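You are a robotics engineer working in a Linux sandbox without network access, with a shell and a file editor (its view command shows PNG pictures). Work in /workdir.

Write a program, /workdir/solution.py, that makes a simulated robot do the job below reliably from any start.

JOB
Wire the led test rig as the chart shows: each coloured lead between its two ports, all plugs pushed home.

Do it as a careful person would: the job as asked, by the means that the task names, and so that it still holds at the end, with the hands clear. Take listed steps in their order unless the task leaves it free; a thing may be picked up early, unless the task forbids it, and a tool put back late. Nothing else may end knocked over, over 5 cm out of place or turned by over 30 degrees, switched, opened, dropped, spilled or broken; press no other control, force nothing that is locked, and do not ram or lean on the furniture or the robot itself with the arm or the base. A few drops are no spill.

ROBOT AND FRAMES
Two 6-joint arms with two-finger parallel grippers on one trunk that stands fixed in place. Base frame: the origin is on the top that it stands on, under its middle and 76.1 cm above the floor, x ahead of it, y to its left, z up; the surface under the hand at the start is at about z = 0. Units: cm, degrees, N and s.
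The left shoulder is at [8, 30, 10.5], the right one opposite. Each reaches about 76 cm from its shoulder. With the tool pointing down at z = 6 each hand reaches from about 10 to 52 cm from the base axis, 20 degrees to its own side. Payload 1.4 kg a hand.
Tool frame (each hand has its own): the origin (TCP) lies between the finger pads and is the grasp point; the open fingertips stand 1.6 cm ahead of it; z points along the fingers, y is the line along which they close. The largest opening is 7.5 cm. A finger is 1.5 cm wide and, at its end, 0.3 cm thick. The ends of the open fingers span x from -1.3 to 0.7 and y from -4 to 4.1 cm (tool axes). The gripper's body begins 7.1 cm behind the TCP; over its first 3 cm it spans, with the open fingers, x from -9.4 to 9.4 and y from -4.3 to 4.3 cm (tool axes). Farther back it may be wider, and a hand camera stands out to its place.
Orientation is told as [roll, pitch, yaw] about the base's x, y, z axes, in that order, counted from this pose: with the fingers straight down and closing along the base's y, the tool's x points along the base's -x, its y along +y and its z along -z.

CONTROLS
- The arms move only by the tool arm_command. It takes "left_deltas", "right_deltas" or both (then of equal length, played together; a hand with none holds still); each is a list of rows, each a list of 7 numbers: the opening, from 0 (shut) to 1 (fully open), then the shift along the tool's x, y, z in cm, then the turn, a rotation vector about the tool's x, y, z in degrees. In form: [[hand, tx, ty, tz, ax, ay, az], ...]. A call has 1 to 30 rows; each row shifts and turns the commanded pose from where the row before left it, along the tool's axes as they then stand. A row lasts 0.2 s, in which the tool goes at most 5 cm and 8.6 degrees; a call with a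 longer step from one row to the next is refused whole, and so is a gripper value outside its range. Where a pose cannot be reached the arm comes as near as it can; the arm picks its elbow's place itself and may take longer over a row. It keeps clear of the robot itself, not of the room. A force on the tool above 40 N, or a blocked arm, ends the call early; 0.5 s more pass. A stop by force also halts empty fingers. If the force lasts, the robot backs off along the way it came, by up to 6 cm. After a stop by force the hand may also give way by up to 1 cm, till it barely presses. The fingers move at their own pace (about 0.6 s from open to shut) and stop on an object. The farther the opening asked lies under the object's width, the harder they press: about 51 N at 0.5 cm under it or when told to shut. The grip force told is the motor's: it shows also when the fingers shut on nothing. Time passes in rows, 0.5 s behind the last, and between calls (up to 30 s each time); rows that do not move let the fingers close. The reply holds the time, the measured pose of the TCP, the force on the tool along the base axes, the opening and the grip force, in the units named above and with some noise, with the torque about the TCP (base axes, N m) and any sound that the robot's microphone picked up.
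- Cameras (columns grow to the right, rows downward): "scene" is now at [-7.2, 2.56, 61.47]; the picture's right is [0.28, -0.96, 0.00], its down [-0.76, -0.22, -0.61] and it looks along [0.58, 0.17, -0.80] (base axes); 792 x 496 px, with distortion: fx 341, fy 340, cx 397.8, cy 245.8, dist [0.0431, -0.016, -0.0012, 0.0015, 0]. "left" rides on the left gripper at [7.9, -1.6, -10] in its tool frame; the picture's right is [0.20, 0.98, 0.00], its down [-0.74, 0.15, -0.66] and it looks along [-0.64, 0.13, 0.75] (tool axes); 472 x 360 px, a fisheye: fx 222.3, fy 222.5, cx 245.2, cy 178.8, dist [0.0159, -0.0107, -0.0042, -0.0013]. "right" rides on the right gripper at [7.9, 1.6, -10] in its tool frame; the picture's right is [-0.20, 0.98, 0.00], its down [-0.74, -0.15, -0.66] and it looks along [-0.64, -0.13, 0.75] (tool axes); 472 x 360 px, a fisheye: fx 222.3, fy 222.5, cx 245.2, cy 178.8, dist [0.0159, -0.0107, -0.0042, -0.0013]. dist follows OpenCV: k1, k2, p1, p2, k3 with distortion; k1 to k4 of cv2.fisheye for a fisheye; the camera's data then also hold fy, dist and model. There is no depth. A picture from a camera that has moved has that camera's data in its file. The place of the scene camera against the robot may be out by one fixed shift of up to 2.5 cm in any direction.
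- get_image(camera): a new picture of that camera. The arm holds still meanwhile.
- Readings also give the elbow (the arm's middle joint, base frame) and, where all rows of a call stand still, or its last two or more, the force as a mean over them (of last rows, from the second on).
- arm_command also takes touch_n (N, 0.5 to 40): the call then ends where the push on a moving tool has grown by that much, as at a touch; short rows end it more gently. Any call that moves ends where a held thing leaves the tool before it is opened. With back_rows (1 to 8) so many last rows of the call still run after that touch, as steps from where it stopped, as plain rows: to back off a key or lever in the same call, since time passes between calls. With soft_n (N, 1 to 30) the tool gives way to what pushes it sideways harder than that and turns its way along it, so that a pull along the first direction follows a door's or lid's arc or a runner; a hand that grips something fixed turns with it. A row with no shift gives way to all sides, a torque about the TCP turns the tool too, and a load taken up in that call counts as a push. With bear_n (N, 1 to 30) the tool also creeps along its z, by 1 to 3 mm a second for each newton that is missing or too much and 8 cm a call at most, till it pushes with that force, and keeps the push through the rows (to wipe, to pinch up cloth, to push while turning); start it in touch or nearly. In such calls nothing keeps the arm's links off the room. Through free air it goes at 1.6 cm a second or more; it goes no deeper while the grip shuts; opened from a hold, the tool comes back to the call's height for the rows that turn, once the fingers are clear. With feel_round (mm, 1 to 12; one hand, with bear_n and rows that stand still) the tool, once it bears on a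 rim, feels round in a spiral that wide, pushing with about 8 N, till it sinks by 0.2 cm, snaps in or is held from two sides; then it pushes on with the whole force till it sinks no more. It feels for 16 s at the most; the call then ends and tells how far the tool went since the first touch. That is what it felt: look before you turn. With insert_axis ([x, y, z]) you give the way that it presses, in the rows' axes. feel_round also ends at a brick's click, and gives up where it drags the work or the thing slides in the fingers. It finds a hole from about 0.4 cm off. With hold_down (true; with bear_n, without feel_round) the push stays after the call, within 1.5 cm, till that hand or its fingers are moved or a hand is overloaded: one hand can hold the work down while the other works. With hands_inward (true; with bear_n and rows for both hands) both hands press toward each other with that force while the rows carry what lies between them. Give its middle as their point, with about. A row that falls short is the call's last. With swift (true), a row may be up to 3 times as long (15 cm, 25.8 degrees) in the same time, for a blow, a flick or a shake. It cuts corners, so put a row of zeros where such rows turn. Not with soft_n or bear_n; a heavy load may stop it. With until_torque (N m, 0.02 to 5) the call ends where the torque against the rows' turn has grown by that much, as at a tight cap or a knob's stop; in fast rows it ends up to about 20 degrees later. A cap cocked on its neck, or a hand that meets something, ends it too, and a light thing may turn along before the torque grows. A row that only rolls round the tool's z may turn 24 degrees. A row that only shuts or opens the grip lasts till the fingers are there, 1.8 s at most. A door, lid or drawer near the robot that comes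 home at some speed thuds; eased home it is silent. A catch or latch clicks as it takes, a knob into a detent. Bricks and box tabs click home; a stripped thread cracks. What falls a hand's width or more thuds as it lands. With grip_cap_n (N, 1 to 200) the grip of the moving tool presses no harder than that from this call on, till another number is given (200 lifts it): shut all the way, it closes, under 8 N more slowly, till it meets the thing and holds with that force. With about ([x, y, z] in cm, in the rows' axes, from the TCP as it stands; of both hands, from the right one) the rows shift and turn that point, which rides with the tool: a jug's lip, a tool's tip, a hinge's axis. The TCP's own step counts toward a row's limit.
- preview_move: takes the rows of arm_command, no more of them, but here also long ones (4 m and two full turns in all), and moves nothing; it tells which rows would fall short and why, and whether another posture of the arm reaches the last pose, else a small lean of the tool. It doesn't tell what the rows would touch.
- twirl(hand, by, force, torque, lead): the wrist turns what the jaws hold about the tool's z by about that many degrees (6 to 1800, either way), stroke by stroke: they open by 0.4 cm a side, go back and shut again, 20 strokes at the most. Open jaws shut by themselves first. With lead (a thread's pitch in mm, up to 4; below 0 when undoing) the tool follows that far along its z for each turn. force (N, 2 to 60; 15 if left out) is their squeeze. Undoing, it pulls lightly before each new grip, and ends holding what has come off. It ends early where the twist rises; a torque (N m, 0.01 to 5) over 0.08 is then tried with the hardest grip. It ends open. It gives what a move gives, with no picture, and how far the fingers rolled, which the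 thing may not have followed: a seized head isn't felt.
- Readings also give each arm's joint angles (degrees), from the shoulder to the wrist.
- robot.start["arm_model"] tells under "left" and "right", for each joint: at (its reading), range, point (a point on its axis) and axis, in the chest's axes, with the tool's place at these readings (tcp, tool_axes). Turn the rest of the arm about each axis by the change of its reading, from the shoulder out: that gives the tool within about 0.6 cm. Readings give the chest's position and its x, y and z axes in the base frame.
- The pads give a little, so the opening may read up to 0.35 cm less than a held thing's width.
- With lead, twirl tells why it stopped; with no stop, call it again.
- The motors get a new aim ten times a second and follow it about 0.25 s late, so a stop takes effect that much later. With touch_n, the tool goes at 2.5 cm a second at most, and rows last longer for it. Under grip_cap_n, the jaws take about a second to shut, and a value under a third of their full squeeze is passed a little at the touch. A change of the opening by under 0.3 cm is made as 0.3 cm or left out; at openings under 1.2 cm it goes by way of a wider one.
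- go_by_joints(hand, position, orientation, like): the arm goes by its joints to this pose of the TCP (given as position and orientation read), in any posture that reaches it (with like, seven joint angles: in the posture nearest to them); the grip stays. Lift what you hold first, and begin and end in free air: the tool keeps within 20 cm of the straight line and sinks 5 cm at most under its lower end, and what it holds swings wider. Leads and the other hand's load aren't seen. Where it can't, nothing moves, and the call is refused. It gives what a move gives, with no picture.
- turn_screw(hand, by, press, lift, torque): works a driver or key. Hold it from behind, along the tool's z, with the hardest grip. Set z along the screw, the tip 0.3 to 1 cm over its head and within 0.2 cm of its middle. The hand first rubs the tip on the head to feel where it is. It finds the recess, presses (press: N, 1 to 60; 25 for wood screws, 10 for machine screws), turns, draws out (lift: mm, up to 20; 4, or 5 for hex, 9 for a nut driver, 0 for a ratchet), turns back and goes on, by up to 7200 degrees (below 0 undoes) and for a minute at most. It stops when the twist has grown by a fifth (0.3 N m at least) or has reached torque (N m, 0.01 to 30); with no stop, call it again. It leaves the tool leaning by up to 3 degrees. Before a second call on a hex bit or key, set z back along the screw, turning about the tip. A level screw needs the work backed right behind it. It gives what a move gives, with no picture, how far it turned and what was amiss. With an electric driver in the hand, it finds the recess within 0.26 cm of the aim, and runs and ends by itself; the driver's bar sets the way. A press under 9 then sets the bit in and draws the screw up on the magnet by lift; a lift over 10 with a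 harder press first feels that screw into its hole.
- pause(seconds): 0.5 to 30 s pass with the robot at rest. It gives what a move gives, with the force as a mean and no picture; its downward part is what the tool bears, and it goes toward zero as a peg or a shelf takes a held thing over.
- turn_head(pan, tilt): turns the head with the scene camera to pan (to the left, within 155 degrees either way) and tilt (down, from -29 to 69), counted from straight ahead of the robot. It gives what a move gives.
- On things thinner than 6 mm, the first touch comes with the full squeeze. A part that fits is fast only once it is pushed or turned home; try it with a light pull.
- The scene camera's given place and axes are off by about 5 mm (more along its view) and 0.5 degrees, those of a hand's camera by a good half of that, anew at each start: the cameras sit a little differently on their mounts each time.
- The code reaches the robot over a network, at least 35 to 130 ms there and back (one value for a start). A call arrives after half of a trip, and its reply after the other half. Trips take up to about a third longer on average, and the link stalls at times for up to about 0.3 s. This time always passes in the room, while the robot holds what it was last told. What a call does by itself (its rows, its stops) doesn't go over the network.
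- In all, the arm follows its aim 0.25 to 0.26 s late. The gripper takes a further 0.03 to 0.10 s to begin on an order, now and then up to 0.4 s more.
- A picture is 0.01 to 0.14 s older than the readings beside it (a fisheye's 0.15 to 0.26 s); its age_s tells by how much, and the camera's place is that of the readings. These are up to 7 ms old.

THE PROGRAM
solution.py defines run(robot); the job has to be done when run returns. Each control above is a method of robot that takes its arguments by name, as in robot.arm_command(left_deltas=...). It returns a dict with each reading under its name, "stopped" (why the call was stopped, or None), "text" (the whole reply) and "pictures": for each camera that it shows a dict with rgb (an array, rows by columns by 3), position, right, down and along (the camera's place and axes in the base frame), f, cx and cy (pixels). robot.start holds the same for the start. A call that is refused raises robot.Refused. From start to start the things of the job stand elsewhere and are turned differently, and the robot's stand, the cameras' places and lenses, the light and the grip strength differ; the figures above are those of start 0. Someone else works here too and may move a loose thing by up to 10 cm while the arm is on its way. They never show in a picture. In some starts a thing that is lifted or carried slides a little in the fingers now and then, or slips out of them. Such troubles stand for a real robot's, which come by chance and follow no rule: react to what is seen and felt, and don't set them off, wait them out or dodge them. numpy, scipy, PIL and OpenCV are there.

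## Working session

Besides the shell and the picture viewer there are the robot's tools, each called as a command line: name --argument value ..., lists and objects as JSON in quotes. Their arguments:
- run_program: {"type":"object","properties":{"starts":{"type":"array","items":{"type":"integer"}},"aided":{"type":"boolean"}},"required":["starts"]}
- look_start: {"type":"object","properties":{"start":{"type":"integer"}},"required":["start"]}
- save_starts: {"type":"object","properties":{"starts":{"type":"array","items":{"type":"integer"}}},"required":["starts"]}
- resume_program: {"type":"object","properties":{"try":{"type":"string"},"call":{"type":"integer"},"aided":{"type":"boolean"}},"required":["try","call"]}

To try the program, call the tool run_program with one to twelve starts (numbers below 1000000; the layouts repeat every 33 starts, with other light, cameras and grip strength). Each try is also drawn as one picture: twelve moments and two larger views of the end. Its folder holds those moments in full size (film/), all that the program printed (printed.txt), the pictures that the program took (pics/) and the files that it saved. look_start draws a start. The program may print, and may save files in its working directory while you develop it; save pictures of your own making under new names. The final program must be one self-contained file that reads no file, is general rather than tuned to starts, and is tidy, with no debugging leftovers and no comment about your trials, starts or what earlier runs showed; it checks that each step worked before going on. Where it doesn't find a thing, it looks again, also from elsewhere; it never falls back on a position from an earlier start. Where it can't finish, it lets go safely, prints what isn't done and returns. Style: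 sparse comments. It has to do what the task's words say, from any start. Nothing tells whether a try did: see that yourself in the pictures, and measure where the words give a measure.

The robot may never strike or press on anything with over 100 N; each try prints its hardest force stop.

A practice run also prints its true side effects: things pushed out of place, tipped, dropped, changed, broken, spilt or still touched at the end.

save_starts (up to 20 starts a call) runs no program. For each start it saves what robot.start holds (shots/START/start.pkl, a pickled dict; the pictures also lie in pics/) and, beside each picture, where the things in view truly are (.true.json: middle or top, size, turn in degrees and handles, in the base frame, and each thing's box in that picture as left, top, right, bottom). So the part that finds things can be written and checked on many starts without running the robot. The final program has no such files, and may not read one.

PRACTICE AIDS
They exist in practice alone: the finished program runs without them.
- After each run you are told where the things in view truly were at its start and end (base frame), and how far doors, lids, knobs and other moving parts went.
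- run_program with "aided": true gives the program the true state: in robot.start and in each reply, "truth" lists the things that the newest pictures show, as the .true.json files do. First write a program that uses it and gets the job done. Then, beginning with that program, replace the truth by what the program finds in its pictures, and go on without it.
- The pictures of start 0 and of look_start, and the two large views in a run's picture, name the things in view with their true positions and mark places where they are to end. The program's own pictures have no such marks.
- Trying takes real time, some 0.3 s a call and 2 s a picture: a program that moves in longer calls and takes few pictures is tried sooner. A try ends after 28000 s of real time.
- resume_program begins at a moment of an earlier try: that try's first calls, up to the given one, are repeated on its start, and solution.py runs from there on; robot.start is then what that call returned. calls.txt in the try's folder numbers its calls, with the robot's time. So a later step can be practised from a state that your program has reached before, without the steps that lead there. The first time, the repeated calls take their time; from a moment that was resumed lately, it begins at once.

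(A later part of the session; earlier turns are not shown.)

```bash
cd /workdir; ls; wc -l src/*; cat build.sh
```

```text
__pycache__
a10.py
a6.py
a7.py
a8.py
a9.py
build.sh
cam.py
dbg.py
e1.py
e10.py
e2.py
e3.py
e4.py
e5.py
e6.py
e7.py
e8.py
e9.py
hv.py
kin.py
lint.py
mock.py
off.py
pics
pv.py
runs
shots
solution.py
src
src_013
start0
sv.py
t1.py
t10.py
t11.py
t12.py
t13.py
t14.py
t15.py
t16.py
t2.py
t3.py
t4.py
t5.py
t6.py
t7.py
t8.py
t9.py
v
xlib.py
  121 src/00_head.py
  178 src/10_arm.py
   26 src/20_rig.py
  100 src/30_face.py
  111 src/40_plug.py
   37 src/45_fingers.py
   83 src/50_hand.py
   59 src/55_plan.py
  244 src/60_job.py
  959 total
#!/bin/sh
cd /workdir; if [ -n "$1" ]; then cat src/*.py dbg.py "$@" > solution.py; else cat src/*.py > solution.py; fi; python3 -m py_compile solution.py
python3 lint.py
```

```bash
cd /workdir; cat src/00_head.py src/10_arm.py src/20_rig.py
```

```text
"""Wires the LED test rig: every lead between the two ports that the chart gives for its colour.

Lengths are in cm and angles in degrees. The rig frame has its origin on the table, under the middle
of the row of ports; x points into the boxes, y to the left and z up.
"""
import copy
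import functools
import itertools

import cv2
import numpy as np
from scipy.spatial.distance import cdist
from scipy.spatial.transform import Rotation

CHART = {"black": (1, 5), "red": (0, 2), "orange": (3, 4), "yellow": (6, 9), "blue": (7, 10), "green": (8, 12), "purple": (11, 13)}
PORT_Y = 32.1 - np.cumsum([0, 4.2, 6.8, 4.2, 6.6, 4.2, 4.2, 4.2, 6.4, 4.2, 4.2, 4.2, 6.6, 4.2])
PORT_Z = 4.0
PORTS = np.c_[0 * PORT_Y, PORT_Y, 0 * PORT_Y + PORT_Z]
PORT_RED = np.array([1, 0, 1, 0, 1, 0, 1, 0, 1, 1, 0, 0, 1, 0], bool)
RING = 0.8
BOX_SIDES = np.array([(34.7, 25.3), (23.7, 14.3), (12.7, -4.7), (-6.3, -23.7), (-25.3, -34.7)])
BOX_HEIGHT = 10.0
HUES = {"black": None, "red": 0, "orange": 26, "yellow": 51, "green": 143, "blue": 223, "purple": 262}
BODY, FRONT, BACK, TIP = 0.64, 1.55, -1.25, 3.0
CABLE = 29.5
TILT = 40
DOWN = np.diag([-1.0, 1.0, -1.0])


def frame(position, rotation=np.eye(3)):
    T = np.eye(4)
    T[:3, :3], T[:3, 3] = rotation, position
    return T


def turn(vector):
    return Rotation.from_rotvec(vector, degrees=True).as_matrix()


def turn_of(rotation):
    return Rotation.from_matrix(rotation).as_rotvec(degrees=True)


def tool_frame(position, tilt, heading=0.0):
    """The fingers point down, tilted forward by tilt, with the camera behind them."""
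    return frame(position, turn([0, 0, heading]) @ turn([0, -tilt, 0]) @ DOWN)


def inv(T):
    return np.linalg.inv(T)


def apply(T, points):
    return np.asarray(points, float) @ T[:3, :3].T + T[:3, 3]


def nudged(T, step):
    """T shifted by step[:3] and turned about its own origin by step[3:], in the outer axes."""
    return frame(T[:3, 3] + step[:3], turn(step[3:]) @ T[:3, :3])


def gap(A, B):
    """The step that takes frame A to frame B."""
    return np.r_[B[:3, 3] - A[:3, 3], turn_of(B[:3, :3] @ A[:3, :3].T)]


def unit(v):
    return v / np.linalg.norm(v, axis=-1, keepdims=True)


def upright(columns):
    u, _, vt = np.linalg.svd(np.array(columns, float).T)
    return u @ vt


def blur(image, sigma):
    return cv2.GaussianBlur(image, (0, 0), sigma)


class Camera:
    """A picture with its lens and its pose T."""

    def __init__(self, picture):
        self.rgb = np.asarray(picture["rgb"], np.float32)
        self.T = frame(picture["position"], upright([picture[k] for k in ("right", "down", "along")]))
        self.f = np.array([picture["f"], picture["fy"]])
        self.c = np.array([picture["cx"], picture["cy"]])
        self.k = np.array(picture["dist"], float)
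        self.fisheye = picture["model"] == "fisheye"

    def at(self, T):
        other = copy.copy(self)
        other.T = T
        return other

    def pixels(self, points):
        q, k = (np.asarray(points, float) - self.T[:3, 3]) @ self.T[:3, :3], self.k
        if self.fisheye:
            r = np.hypot(q[..., 0], q[..., 1]) + 1e-9
            a = np.minimum(np.arctan2(r, q[..., 2]), 1.4)
            s = a * a
            flat = q[..., :2] * (a * (1 + s * (k[0] + s * (k[1] + s * (k[2] + s * k[3])))) / r)[..., None]
        else:
            x, y = q[..., 0] / q[..., 2], q[..., 1] / q[..., 2]
            s = np.minimum(x * x + y * y, 3.0)
            g = 1 + s * (k[0] + s * (k[1] + s * k[4]))
            flat = np.stack([x * g + 2 * k[2] * x * y + k[3] * (s + 2 * x * x),
                             y * g + k[2] * (s + 2 * y * y) + 2 * k[3] * x * y], -1)
        return flat * self.f + self.c

    def read(self, pixels, image=None):
        """The picture, or another image of its size, at these pixels."""
        p = np.asarray(pixels, np.float32)
        grid = p if p.ndim == 3 else p.reshape(1, -1, 2)
        out = cv2.remap(self.rgb if image is None else image, grid[..., 0], grid[..., 1], cv2.INTER_LINEAR)
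        return out.reshape(p.shape[:-1] + out.shape[2:])

    def sample(self, points, image=None):
        return self.read(self.pixels(points), image)


class Link:
    """Passes calls on to the robot and keeps what its microphone has heard."""

    def __init__(self, robot):
        self.robot, self.start, self.sounds = robot, robot.start, []

    def __getattr__(self, name):
        def call(**arguments):
            reply = getattr(self.robot, name)(**arguments)
            self.sounds += [sound for sound in ("snap", "pop") if sound in str(reply.get("heard"))]
            return reply
        return call


class Arm:
    """One arm, steered in joint space so that each joint's friction can be made up for."""

    JOINTS = [0, 1, 3, 4, 5, 6]
    FRICTION = np.array([0.35, 0.9, 0.85, 1.0, 0.7, 0.6])
    STIFFNESS = np.array([80, 80, 80, 10, 10, 10])
    JITTER = 0.15

    def __init__(self, robot, side):
        self.robot, self.side = robot, side
        self.sign = 1 if side == "left" else -1
        model, chest = robot.start["arm_model"][side], np.array(robot.start["chest position"])
        self.zero, self.limits, points, axes = (np.array(model[k])[self.JOINTS] for k in ("at", "range", "point", "axis"))
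        self.points, self.axes = points + chest, unit(axes)
        self.home = frame(model["tcp"] + chest, upright(model["tool_axes"]))
        self.lag = np.array([-self.FRICTION, self.FRICTION])
        self.take(robot.start)
        self.aim = self.q.copy()
        self.mount = inv(self.pose) @ Camera(robot.start["pictures"][side]).T
        self.opening = 0.0 if self.squeeze > 5 else min(self.width, 7.5)
        self.stopped = None

    def take(self, reply):
        rotation = Rotation.from_euler("xyz", reply[self.side + "_orientation"], degrees=True).as_matrix()
        self.q = self.solve(frame(reply[self.side + "_position"], rotation @ DOWN),
                            np.array(reply[self.side + "_joint angles"])[self.JOINTS])
        self.width, self.squeeze = reply[self.side + "_grip_width"], reply[self.side + "_grasp_force"]
        self.force = np.array(reply[self.side + "_ft_force"])

    def forward(self, q):
        """The tool's frame and its Jacobian, in cm and degrees per degree."""
        R, t, axes, points = np.eye(3), np.zeros(3), [], []
        for axis, point, r in zip(self.axes, self.points, turn(self.axes * (q - self.zero)[:, None])):
            axes.append(R @ axis)
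            points.append(R @ point + t)
            t, R = t + R @ (point - r @ point), R @ r
        T = frame(t, R) @ self.home
        return T, np.vstack([np.radians(np.cross(axes, T[:3, 3] - points)).T, np.transpose(axes)])

    def solve(self, T, seed):
        q = np.array(seed, float)
        for _ in range(40):
            now, J = self.forward(q)
            error = gap(now, T)
            if np.abs(error).max() < 1e-3:
                break
            step = np.linalg.solve(J.T @ J + 1e-5 * np.eye(6), J.T @ error)
            q += step * min(1, 20 / np.abs(step).max())
        return q

    def margin(self, T):
        """How many degrees the joints have left at this pose; below zero it is out of reach."""
        q = self.solve(T, self.zero)
        if np.abs(gap(self.forward(q)[0], T)).max() > 0.05:
            return -90.0
        return min((q - self.limits[:, 0]).min(), (self.limits[:, 1] - q).min())

    @property
    def pose(self):
        return self.forward(self.q)[0]

    def rows(self, aims):
        rows, last = [], self.forward(self.aim)[0]
        for aim in aims:
            aim = np.clip(aim, self.limits[:, 0] + 0.5, self.limits[:, 1] - 0.5)
            step = gap(last, self.forward(aim)[0])
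            parts = int(max(np.linalg.norm(step[:3]) / 4.6, np.linalg.norm(step[3:]) / 8.0)) + 1
            for q in np.linspace(self.aim, aim, parts + 1)[1:]:
                T = self.forward(q)[0]
                step = inv(last) @ T
                rows.append([float(v) for v in (self.opening / 7.5, *step[:3, 3], *turn_of(step[:3, :3]))])
                last = T
            self.aim = aim
        return rows

    def play(self, aims, **guard):
        rows = self.rows(aims)
        self.stopped = None
        for first in range(0, len(rows), 30):
            reply = self.robot.arm_command(**{self.side + "_deltas": rows[first:first + 30]}, **guard)
            self.take(reply)
            if reply["stopped"] or "out of reach" in reply["text"]:
                self.stopped = reply["stopped"] or "out of reach"
                self.aim = self.q.copy()
                break

    def lead(self, direction):
        """How far the aim has to lie from each joint for it to move in this direction, or to rest."""
        return self.lag.mean(0) + np.clip(direction, -1, 1) * (self.lag[1] - self.lag[0]) / 2

    def learn(self, direction):
        for j in np.flatnonzero(np.abs(direction) >= 1):
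            way = int(direction[j] > 0)
            seen = np.clip(self.aim[j] - self.q[j], *np.sort(np.sign(direction[j]) * (self.FRICTION[j] + np.array([-0.7, 0.9]))))
            self.lag[way, j] += 0.5 * (seen - self.lag[way, j])

    def strain(self, point, force):
        """How far the aim has to lie from each joint for this point of the tool to press with this force."""
        T, J = self.forward(self.q)
        torque = np.degrees(J[:3].T @ force) + J[3:].T @ np.cross(T[:3, :3] @ point, force)
        return np.degrees(torque / 100 / self.STIFFNESS)

    def line(self, poses, pace):
        """Joint angles along straight lines through the poses, pace cm a row."""
        path, last = [self.q], self.pose
        for T in poses:
            step = gap(last, T)
            n = int(max(np.linalg.norm(step[:3]) / pace, np.linalg.norm(step[3:]) / 6.0)) + 1
            for i in range(1, n + 1):
                path.append(self.solve(nudged(last, step * i / n), path[-1]))
            last = T

    def aims(self, poses, pace):
        path = self.line(poses, pace)
        way, aims = np.zeros(6), []
        for step, q in zip(np.diff(path, axis=0), path[1:]):
            way = np.clip(way + step / 0.15, -1, 1)
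            aims.append(q + self.lead(way))
        return aims

    def move(self, *poses, pace=3.5, **guard):
        aims = self.aims(poses, pace)
        self.play(aims + aims[-1:], **guard)

    def trim(self, target, point, scale):
        """One small correction toward the target, by those joints that gain more than they jitter.

        point is what matters, in the tool's frame; scale holds the errors that count alike."""
        now, J = self.forward(self.q)
        lever = now[:3, :3] @ point
        J = np.vstack([J[:3] + np.radians(np.cross(J[3:].T, lever)).T, J[3:]]) / scale[:, None]
        error = gap(now @ frame(point), target @ frame(point)) / scale
        best = (error @ error, np.zeros(6))
        for used in itertools.product([0, 1], repeat=6):
            A = J * used
            step = np.linalg.solve(A.T @ A + 0.05 * np.eye(6), A.T @ error)
            cost = np.sum((error - A @ step) ** 2) + 0.05 * step @ step + 0.5 * self.JITTER ** 2 * np.sum(A * A)
            if cost < best[0] or not best[1].any():
                best = (cost, step)
        way = np.sign(best[1].round(3))
        self.play([self.q + best[1] + self.lead(way)] * 2)
        self.learn(way)

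    def miss(self, target, point, scale):
        return np.abs(gap(self.pose @ frame(point), target @ frame(point)) / scale).max()

    def settle(self, target, point, scale, tries=4):
        for _ in range(tries):
            if self.miss(target, point, scale) < 1:
                break
            self.trim(target, point, scale)

    def sync(self):
        """Makes the robot's commanded pose known."""
        T = self.forward(self.aim)[0]
        rpy = Rotation.from_matrix(T[:3, :3] @ DOWN).as_euler("xyz", degrees=True)
        self.take(self.robot.go_by_joints(hand=self.side, position=T[:3, 3].tolist(), orientation=rpy.tolist()))

    def grip(self, opening):
        self.opening = opening
        self.play([self.aim] * 2)


def ring_maps(image):
    """How much each place of a picture with 0.2 cm cells looks like a black ring, and like a red one."""
    light = np.log(image + 8)
    spots = blur(light, 2) - blur(light, 5)
    dark, red = np.clip(-spots[..., 1], -0.3, 0.3), np.clip(spots[..., 0] - spots[..., 1], -0.25, 0.25)
    return dark - np.abs(red), dark + 2 * red


def find_rig(camera):
    """The rig's frame from the scene picture, by the pattern of its ports, and how clear that was."""
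    cell = 0.2
    x, y = np.meshgrid(np.arange(30, 60, cell), np.arange(-55, 55, cell), indexing="ij")
    maps = ring_maps(camera.sample(np.dstack([x, y, 0 * x + PORT_Z])))
    best = (-np.inf, None)
    for yaw in np.arange(-12, 12.1, 0.5):
        score = 0
        for offset, is_red in zip(np.outer(PORT_Y, turn([0, 0, yaw])[:2, 1]) / cell, PORT_RED):
            shift = np.float32([[1, 0, offset[1]], [0, 1, offset[0]]])
            score = score + cv2.warpAffine(maps[int(is_red)], shift, x.shape[::-1],
                                           flags=cv2.WARP_INVERSE_MAP | cv2.INTER_LINEAR)
        i = np.unravel_index(score.argmax(), score.shape)
        if score[i] > best[0]:
            best = (score[i], frame([x[i], y[i], 0], turn([0, 0, yaw])))
    return best[1], best[0]
```

```bash
cd /workdir; cat src/30_face.py src/40_plug.py src/45_fingers.py src/50_hand.py
```

```text
def slide(eye, points):
    """How points of the face shift in y and z, per cm and degree that the camera is nudged."""
    ray = points - eye
    v = np.stack([np.broadcast_to(e, ray.shape) for e in np.eye(3)] + [np.radians(np.cross(e, ray)) for e in np.eye(3)], -1)
    return v[..., 1:, :] - (ray[..., 1:] / ray[..., :1])[..., None] * v[..., :1, :]


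def search_ports(camera, spread):
    """A rough pose of a hand camera, from the row of red and black rings alone."""
    cell, rng = 0.2, np.random.default_rng(0)
    y, z = np.meshgrid(np.arange(-45, 45, cell), np.arange(-6, 14, cell))
    for scale in (1, 0.3):
        maps = ring_maps(camera.sample(np.dstack([0 * y, y, z])))
        seen = np.flatnonzero(np.abs(PORT_Y - camera.T[1, 3]) < -1.1 * camera.T[0, 3])
        shift = slide(camera.T[:3, 3], PORTS)
        steps = rng.normal(size=(150000, 6)) * scale
        for jitter in (0.2, 0.1, 0.05, 0.02):
            score = -0.02 * np.sum(steps ** 2, 1)
            for i in seen:
                u, v = np.rint((PORTS[i, 1:] - steps * spread @ shift[i].T - [y[0, 0], z[0, 0]]) / cell).astype(int).T
                score += maps[int(PORT_RED[i])][v.clip(0, y.shape[0] - 1), u.clip(0, y.shape[1] - 1)]
            best = steps[np.argsort(-score)[:200]]
            steps = np.vstack([best, np.repeat(best, 100, 0) + rng.normal(size=(20000, 6)) * jitter * scale])
        camera = camera.at(nudged(camera.T, best[0] * spread))
    return camera


def match(patch, window):
    """The patch's offset from the window's middle in rows and columns, and the share of the contrast that it explains."""
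    fit = spread = 0
    for want, have in zip(cv2.split(patch), cv2.split(window - window.mean((0, 1)))):
        want, flat = want - want.mean(), np.ones_like(want)
        fit = fit + cv2.matchTemplate(have, want, cv2.TM_CCORR) ** 2 / (np.sum(want * want) + 1)
        spread = spread + cv2.matchTemplate(have * have, flat, cv2.TM_CCORR) - cv2.matchTemplate(have, flat, cv2.TM_CCORR) ** 2 / flat.size
    share = fit / (spread + 4 * patch.size)
    peak = np.unravel_index(share.argmax(), share.shape)
    offset = np.zeros(2)
    for axis, (line, i) in enumerate(zip((share[:, peak[1]], share[peak[0]]), peak)):
        if 0 < i < len(line) - 1:
            offset[axis] = i - len(line) // 2 + (line[i - 1] - line[i + 1]) / (2 * (line[i - 1] - 2 * line[i] + line[i + 1]) - 1e-9)
        elif len(line) > 1:
            return offset, 0.0
    return offset, share[peak]


class Face:
    """The front of the boxes as a flat picture, against which a hand camera finds its own pose.

    A mark is a patch of it: y, z, half its width and height, and whether it tells y and z."""

    CELL = 0.1
    Y, Z = np.arange(39, -39, -CELL), np.arange(12.5, -3.5, -CELL)

    def __init__(self):
        y, z = np.meshgrid(self.Y, self.Z)
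        self.points = np.dstack([0 * y, y, z])
        ring = RING - np.hypot(np.abs(y[..., None] - PORT_Y).min(-1), z - PORT_Z)
        box = np.max([np.minimum(left - y, y - right) for left, right in BOX_SIDES], 0)
        shape = sum(np.clip(d / self.CELL + 0.5, 0, 1) for d in (ring, box))
        self.picture = blur(np.float32(np.dstack([100 * shape] * 3)), 0.8)
        self.rings = [(y, PORT_Z, 1.1, 1.1, 1, 1) for y in PORT_Y]
        self.marks = [(y, z, 0.4, 0.8, 1, 0) for y in BOX_SIDES.ravel() for z in (1.4, 3.1, 4.8, 6.5, 8.2)]

    def learn(self, cameras):
        """Takes each stretch of the face, with its lettering, from the picture that sees it most squarely."""
        shares = np.array([np.exp(-np.abs(self.Y - c.T[1, 3]) / 0.7) for c in cameras])
        self.picture = blur(np.float32(sum(c.sample(self.points) * s[:, None] for c, s in zip(cameras, shares / shares.sum(0)))), 0.7)
        self.marks = [(y, PORT_Z + 2.1, 1.6, 1.0, 1, 1) for y in PORT_Y] + [(y, 0.1, 1.2, 0.4, 0, 1) for y in PORT_Y]
        self.marks += [(y + d, PORT_Z + 4.5, 1.2, 0.8, 1, 1) for y in BOX_SIDES.mean(1) for d in (-2, 0, 2)]

    def offsets(self, camera, reach, hidden):
        """Each mark that is seen: its place, how far off it shows in y and z, and how sure that is."""
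        seen, eye, found = blur(camera.sample(self.points), 0.7), camera.T[:3, 3], []
        for y, z, wide, high, tells_y, tells_z in [m for i, m in enumerate(self.rings) if i not in hidden] + self.marks:
            ray = np.array([0, y, z]) - eye
            blurred = np.linalg.norm(ray) / unit(ray)[0] / camera.f[0]
            if unit(ray)[0] > 0.45:
                u, v, w, h, a, b = np.rint(np.array([self.Y[0] - y, self.Z[0] - z, wide, high, reach * tells_y, reach * tells_z]) / self.CELL).astype(int)
                offset, share = match(self.picture[v - h:v + h + 1, u - w:u + w + 1], seen[v - h - b:v + h + b + 1, u - w - a:u + w + a + 1])
                if share > 0.6:
                    doubt = (blurred * (0.15 + 1.0 * (1 - share)) + 0.005) * (1 if tells_y and tells_z else 3)
                    found.append([0, y, z, *(-offset[::-1] * self.CELL), tells_y / doubt, tells_z / doubt])
        return np.split(np.reshape(found, (-1, 7)), [3, 5], 1)

    def align(self, camera, prior, spread, hidden=(), reaches=(1.5, 0.5, 0.3)):
        """The camera where its picture fits the face, the covariance of its pose, and how many marks agree."""
        for reach in reaches:
            points, offsets, sureness = self.offsets(camera, reach, hidden)
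            A, step = slide(camera.T[:3, 3], points), np.zeros(6)
            for slack in reach * 0.6 ** np.arange(12):
                misses = offsets + A @ step
                weights = sureness ** 2 / (1 + (slack * sureness) ** 2)
                weights /= (1 + np.sum(weights * misses ** 2, 1, keepdims=True) / 9) ** 2
                H = np.einsum("nia,ni,nib->ab", A, weights, A) + np.diag(spread ** -2.0)
                step = np.linalg.solve(H, gap(camera.T, prior) / spread ** 2 - np.einsum("nia,ni->a", A, weights * offsets))
            camera = camera.at(nudged(camera.T, step))
        self.debug = points, misses, sureness
        return camera, np.linalg.inv(H), int(np.sum((np.abs(misses * sureness).max(1) < 3) & (sureness.min(1) > 0)))


def tones(camera):
    """Hue, saturation and value of each pixel, with the bare table as white."""
    x, y = np.meshgrid(np.arange(-25, -1, 0.5), np.arange(-36, 36, 0.5))
    table = camera.sample(np.dstack([x, y, 0 * x])).reshape(-1, 3)
    white = np.median(table[table.min(1) >= 0.7 * np.percentile(table.min(1), 99)], 0) + 1
    return cv2.split(cv2.cvtColor(blur(camera.rgb, 0.6) / white, cv2.COLOR_RGB2HSV))


def bareness(camera):
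    _, saturation, value = tones(camera)
    return np.clip((0.4 - saturation) / 0.15, 0, 1) * np.clip((value - 0.35) / 0.2, 0, 1)


def likeness(camera, colour):
    """For each pixel, how much it looks like a lead of this colour."""
    hue, saturation, value = tones(camera)
    if HUES[colour] is None:
        return np.clip(np.log(0.8 / (value + 0.02)) / 1.5, 0, 1.3) * np.clip((0.6 - saturation * value / (value + 0.05)) / 0.25, 0, 1)
    off = (hue - HUES[colour] + 180) % 360 - 180
    return np.clip(saturation * value / (value + 0.05) / 0.6, 0, 1.2) * np.exp(-(off / 15) ** 4)


def plug_axis(plugs):
    """A plug is told as x, y, z of its body's middle, its heading and its rise."""
    heading, rise = np.radians(plugs[..., 3]), np.radians(plugs[..., 4])
    return np.stack([np.cos(heading) * np.cos(rise), np.sin(heading) * np.cos(rise), np.sin(rise)], -1)


def outline(eye, plugs):
    """Points round the outline of each plug's body as seen from behind, and the outward directions there."""
    centre, axis = plugs[:, None, :3], plug_axis(plugs)[:, None]
    toward = eye - centre
    toward = toward - np.sum(toward * axis, -1, keepdims=True) * axis
    distance = np.linalg.norm(toward, axis=-1, keepdims=True)
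    edge = np.arccos(np.minimum(BODY / distance, 0.95))
    front, rear, side = np.linspace(-0.75, 0.75, 6), np.array([-0.8, -0.6, -0.4, 0.4, 0.6, 0.8]), np.repeat([-1, 1], 5)
    angle = np.concatenate([edge * side[:, None], edge * front[:, None], np.pi + (np.pi - edge) * rear[:, None]], 1)
    along = np.r_[np.tile(np.linspace(BACK + 0.2, FRONT - 0.2, 5), 2), FRONT + 0 * front, BACK + 0 * rear][:, None]
    radial = np.cos(angle) * toward / distance + np.sin(angle) * np.cross(axis, toward / distance)
    points = centre + along * axis + BODY * radial
    tangent = np.where((np.arange(len(along)) < len(side))[:, None], axis, np.cross(axis, radial))
    outward = unit(np.cross(tangent, points - eye))
    return points, outward * np.sign(np.sum(outward * (points - centre), -1, keepdims=True))


def contrast(camera, like, plugs, reach=1.2):
    """How clearly the likeness falls off across each point of the outlines."""
    points, outward = outline(camera.T[:3, 3], plugs)
    step = outward * np.linalg.norm(points - camera.T[:3, 3], axis=-1, keepdims=True) * reach / camera.f[0]
    return camera.sample(points - step, like) - camera.sample(points + step, like)


def climb(score, starts, spread, rounds=7):
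    """The best place near the starts, by ever finer random steps."""
    rng = np.random.default_rng(0)
    best = np.atleast_2d(starts)
    for n in range(rounds):
        tried = np.vstack([best, best[rng.integers(len(best), size=500)] + rng.normal(size=(500, len(spread))) * spread * 0.62 ** n])
        scores = score(tried, n)
        best = tried[np.argsort(-scores)[:12]]
    return best.mean(0), scores.max()


def fit_plug(camera, like, guess, doubt):
    """The plug near the guess whose outline fits the picture best, and how well it fits."""
    def score(plugs, n):
        return contrast(camera, like, plugs, max(3.0 * 0.7 ** n, 1.0)).mean(1) - 0.01 * np.sum(((plugs - guess) / doubt) ** 2, 1)
    return climb(score, guess, doubt)


def along_plug(plugs, distances):
    return plugs[:, None, :3] + np.array(distances)[:, None] * plug_axis(plugs)[:, None]


def find_plugs(camera, colour):
    """The plugs of this colour that lie on the table, the clearest first, each with how clear it is."""
    like, bare = likeness(camera, colour), bareness(camera)
    around = np.array([[2.2 * np.cos(a), 2.2 * np.sin(a), -BODY] for a in np.radians(np.arange(0, 360, 15))])

    def score(plugs, n):
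        def mean(distances):
            return np.minimum(camera.sample(along_plug(plugs, distances), like), 0.8).mean(1)
        edges = np.minimum(contrast(camera, like, plugs, max(2.0 * 0.8 ** n, 1.2)), 0.5)
        return (edges.mean(1) + 0.5 * np.min([part.mean(1) for part in np.split(edges, [5, 10, 16], 1)], 0)
                + 0.3 * mean([-0.8, 0, 0.8]) + 0.3 * mean([-1.9, -2.4, -2.9]) - 0.3 * mean([2.0, 2.6, 3.2]))

    x, y = np.meshgrid(np.arange(-31, -0.5, 0.2), np.arange(-52, 52, 0.2))
    solid = cv2.morphologyEx(camera.sample(np.dstack([x, y, 0 * x + BODY]), like), cv2.MORPH_OPEN, np.ones((4, 4)))
    solid = blur(solid - cv2.morphologyEx(solid, cv2.MORPH_OPEN, np.ones((15, 15))), 2)
    peaks = np.argwhere((solid == cv2.dilate(solid, np.ones((7, 7)))) & (solid > 0.25))
    found = []
    for i, j in sorted(peaks, key=lambda p: -solid[tuple(p)])[:30]:
        starts = np.array([[x[i, j], y[i, j], BODY, heading, 0] for heading in range(-180, 180, 15)])
        found.append(climb(score, starts, np.array([0.5, 0.5, 0, 10, 0]), 5))
    plugs = []
    for plug, clear in sorted(found, key=lambda f: -f[1]):
        clear -= max(0.5 - camera.sample(plug[:3] + around, bare).mean(), 0)
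        if clear > 0.6 and along_plug(plug[None], [BACK, TIP])[..., 0].max() < 0.8 and all(np.linalg.norm(plug[:2] - other[:2]) > 1.2 for other, _ in plugs):
            plugs.append((plug, clear))
    return sorted(plugs, key=lambda f: -f[1])


def plug_frame(plug):
    return frame(plug[:3], turn([0, 0, plug[3]]) @ turn([0, -plug[4], 0]))


def plug_of(T):
    x, y, z = T[:3, 0]
    return np.r_[T[:3, 3], np.degrees([np.arctan2(y, x), np.arcsin(z)])]


OUTER_EDGE = np.array([(0.77, 5.7, -4.27), (0.81, 4.41, -1.21), (0.59, 4.08, 1.73)])
INNER_EDGE = np.array([(-2.55, 3.75, -1.27), (-0.77, 3.75, 1.06), (0.03, 3.75, 1.73)])
OPENING = 2.4
HAND_LINES = np.array([[(-0.8, 1.5, 1.1), (-5.4, 1.8, -5)], [(-0.8, 0, 1.1), (-5.4, 0, -5)], [(0.6, 1.5, 1.7), (0.8, 1.9, -1.2)],
                       [(0.8, 1.9, -1.2), (0.8, 4.3, -7.1)], [(-9.4, 4.3, -7.1), (9.4, 4.3, -7.1)]])
HAND_POINTS = np.vstack([np.linspace(a, b, 15) * [1, side, 1] for a, b in HAND_LINES for side in (1, -1)])


def clearance(tool, filled):
    """How much room the gripper leaves to the boxes and to the plugs in them, on its way down to this pose."""
    x, y, z = apply(tool, HAND_POINTS).T
    room = np.max([-x, z - BOX_HEIGHT, np.abs(y) - BOX_SIDES.max()], 0)
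    for port in filled:
        room = np.minimum(room, np.maximum(np.hypot(np.minimum(x + 3.1, 0), y - PORT_Y[port]), z - PORT_Z) - BODY)
    return room.min()


def finger_fit(cameras, shifts, reach):
    """How well the edges of the open fingers show, with the cameras shifted so in the tool's frame."""
    total = 0
    for edge, out in ((OUTER_EDGE, 1), (INNER_EDGE, -1)):
        line = np.vstack([np.linspace(a, b, 6) for a, b in zip(edge, edge[1:])])
        for side in (1, -1):
            points, step = line * [1, side, 1] - shifts[:, None], np.array([0, out * side * reach, 0])
            for camera in cameras:
                light = blur(camera.rgb.mean(2), 0.6)
                inner, outer = camera.sample(points - step, light), camera.sample(points + step, light)
                total = total + (outer - inner).mean(1) / light.std()
    return total / len(cameras) / 4


def true_mount(cameras):
    """Where a hand camera sits in the tool's frame, from pictures of its open fingers."""
    shift, clear = climb(lambda shifts, n: finger_fit(cameras, shifts, max(0.3 * 0.7 ** n, 0.06)), np.zeros(3), np.full(3, 0.3), 9)
    return frame(shift) @ cameras[0].T, clear


class Hand:
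    """An arm with its camera. Its poses are true ones in the rig frame: level at the working tilt, x ahead.

    The readings are off by what each joint is off; that is learned from every look at the boxes."""

    LEVEL = inv(tool_frame([0, 0, 0], TILT))
    DOUBT = np.r_[0.7, 0.7, 0.7, 3, 3, 3, 1.5, 1.5, 0.3, 0.4, 0.3, 0.3, 0.3]
    NOISE = np.r_[0.2, 0.12, 0.12, 0.3, 0.5, 0.5]

    def __init__(self, arm, rig, face):
        self.arm, self.rig, self.face = arm, rig, face
        self.mount = inv(self.LEVEL) @ arm.mount
        self.normal, self.sum = np.diag(self.DOUBT ** -2.0), np.zeros(len(self.DOUBT))
        self.last = (arm.q, np.zeros(6))
        self.marks = 0

    def causes(self, q):
        """How joint offsets, the rig's true place and the camera's seat show in the tool's pose."""
        T, J = self.arm.forward(q)
        A = np.c_[J, np.zeros((6, 7))]
        A[:3, 6:9], A[5, 9], A[:3, 10:] = np.eye(3), 1, T[:3, :3]
        A[:3, 9] = np.radians(np.cross([0, 0, 1], T[:3, 3] - self.rig[:3, 3]))
        return A

    def error(self, q):
        recent = self.last[1] * np.exp(-np.sum((q - self.last[0]) ** 2) / 25 ** 2)
        return self.causes(q) @ np.linalg.solve(self.normal, self.sum) + recent

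    @property
    def pose(self):
        return inv(self.rig) @ nudged(self.arm.pose, self.error(self.arm.q)) @ self.LEVEL

    def reading(self, pose):
        """The tool's pose as it will be read when the hand is at this one."""
        T = self.rig @ pose @ inv(self.LEVEL)
        return nudged(T, -self.error(self.arm.solve(T, self.arm.zero)))

    def go(self, *poses, **how):
        self.arm.move(*map(self.reading, poses), **how)

    def reaches(self, *poses):
        return min(self.arm.margin(self.reading(pose)) for pose in poses)

    def hides(self, eye, point):
        """Whether the gripper, its camera or the shoulder stands on the line from the eye to the point."""
        parts = np.vstack([apply(self.pose @ inv(self.LEVEL), [[0, 0, -2], [0, 0, -9], [5, 0, -9], [9, 0, -10]]),
                           apply(inv(self.rig), self.arm.points[1] * [1, 1, 0.6])]) - eye
        sizes = np.array([3, 6, 4, 4, 12])
        return np.any((np.linalg.norm(np.cross(parts, unit(point - eye)), axis=1) < sizes) & (np.linalg.norm(parts, axis=1) > 2 * sizes))

    def snap(self):
        side = self.arm.side
        return Camera(self.arm.robot.get_image(camera=side)["pictures"][side]).at(self.pose @ self.mount)

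    def seat(self, cameras):
        """Finds how the camera sits on the hand, from pictures of the open fingers."""
        self.mount = inv(self.LEVEL) @ true_mount([c.at(self.arm.mount) for c in cameras])[0]

    def correct(self, camera, q):
        """Learns from a picture whose true pose is known, taken at these joint angles."""
        A = self.causes(q)
        error = gap(self.arm.forward(q)[0], self.rig @ camera.T @ inv(self.mount) @ inv(self.LEVEL))
        weighed = A.T / self.NOISE ** 2 * (1 if np.abs(q - self.last[0]).max() > 3 or not self.sum.any() else 0.1)
        self.normal, self.sum = self.normal + weighed @ A, self.sum + weighed @ error
        self.last = (q, error - A @ np.linalg.solve(self.normal, self.sum))

    def look(self, hidden=()):
        """A new picture, placed by the boxes if enough marks on them agree."""
        guess, spread = self.snap(), np.array([0.7, 0.7, 0.7, 1.5, 1.5, 1.5])
        best = (0, guess)
        for y, z in ((0, 0), (1.5, 0), (-1.5, 0), (0, 1.5), (0, -1.5)):
            camera, _, marks = self.face.align(guess.at(frame([0, y, z]) @ guess.T), guess.T, spread, hidden)
            step = np.abs(gap(guess.T @ inv(self.mount), camera.T @ inv(self.mount)))
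            if marks > max(best[0], 4) and step[:3].max() < 2.2 and step[3:].max() < 6:
                best = (marks, camera)
            if best[0] >= 8:
                break
        self.marks, camera = best
        if self.marks:
            self.correct(camera, self.arm.q)
        return camera
```

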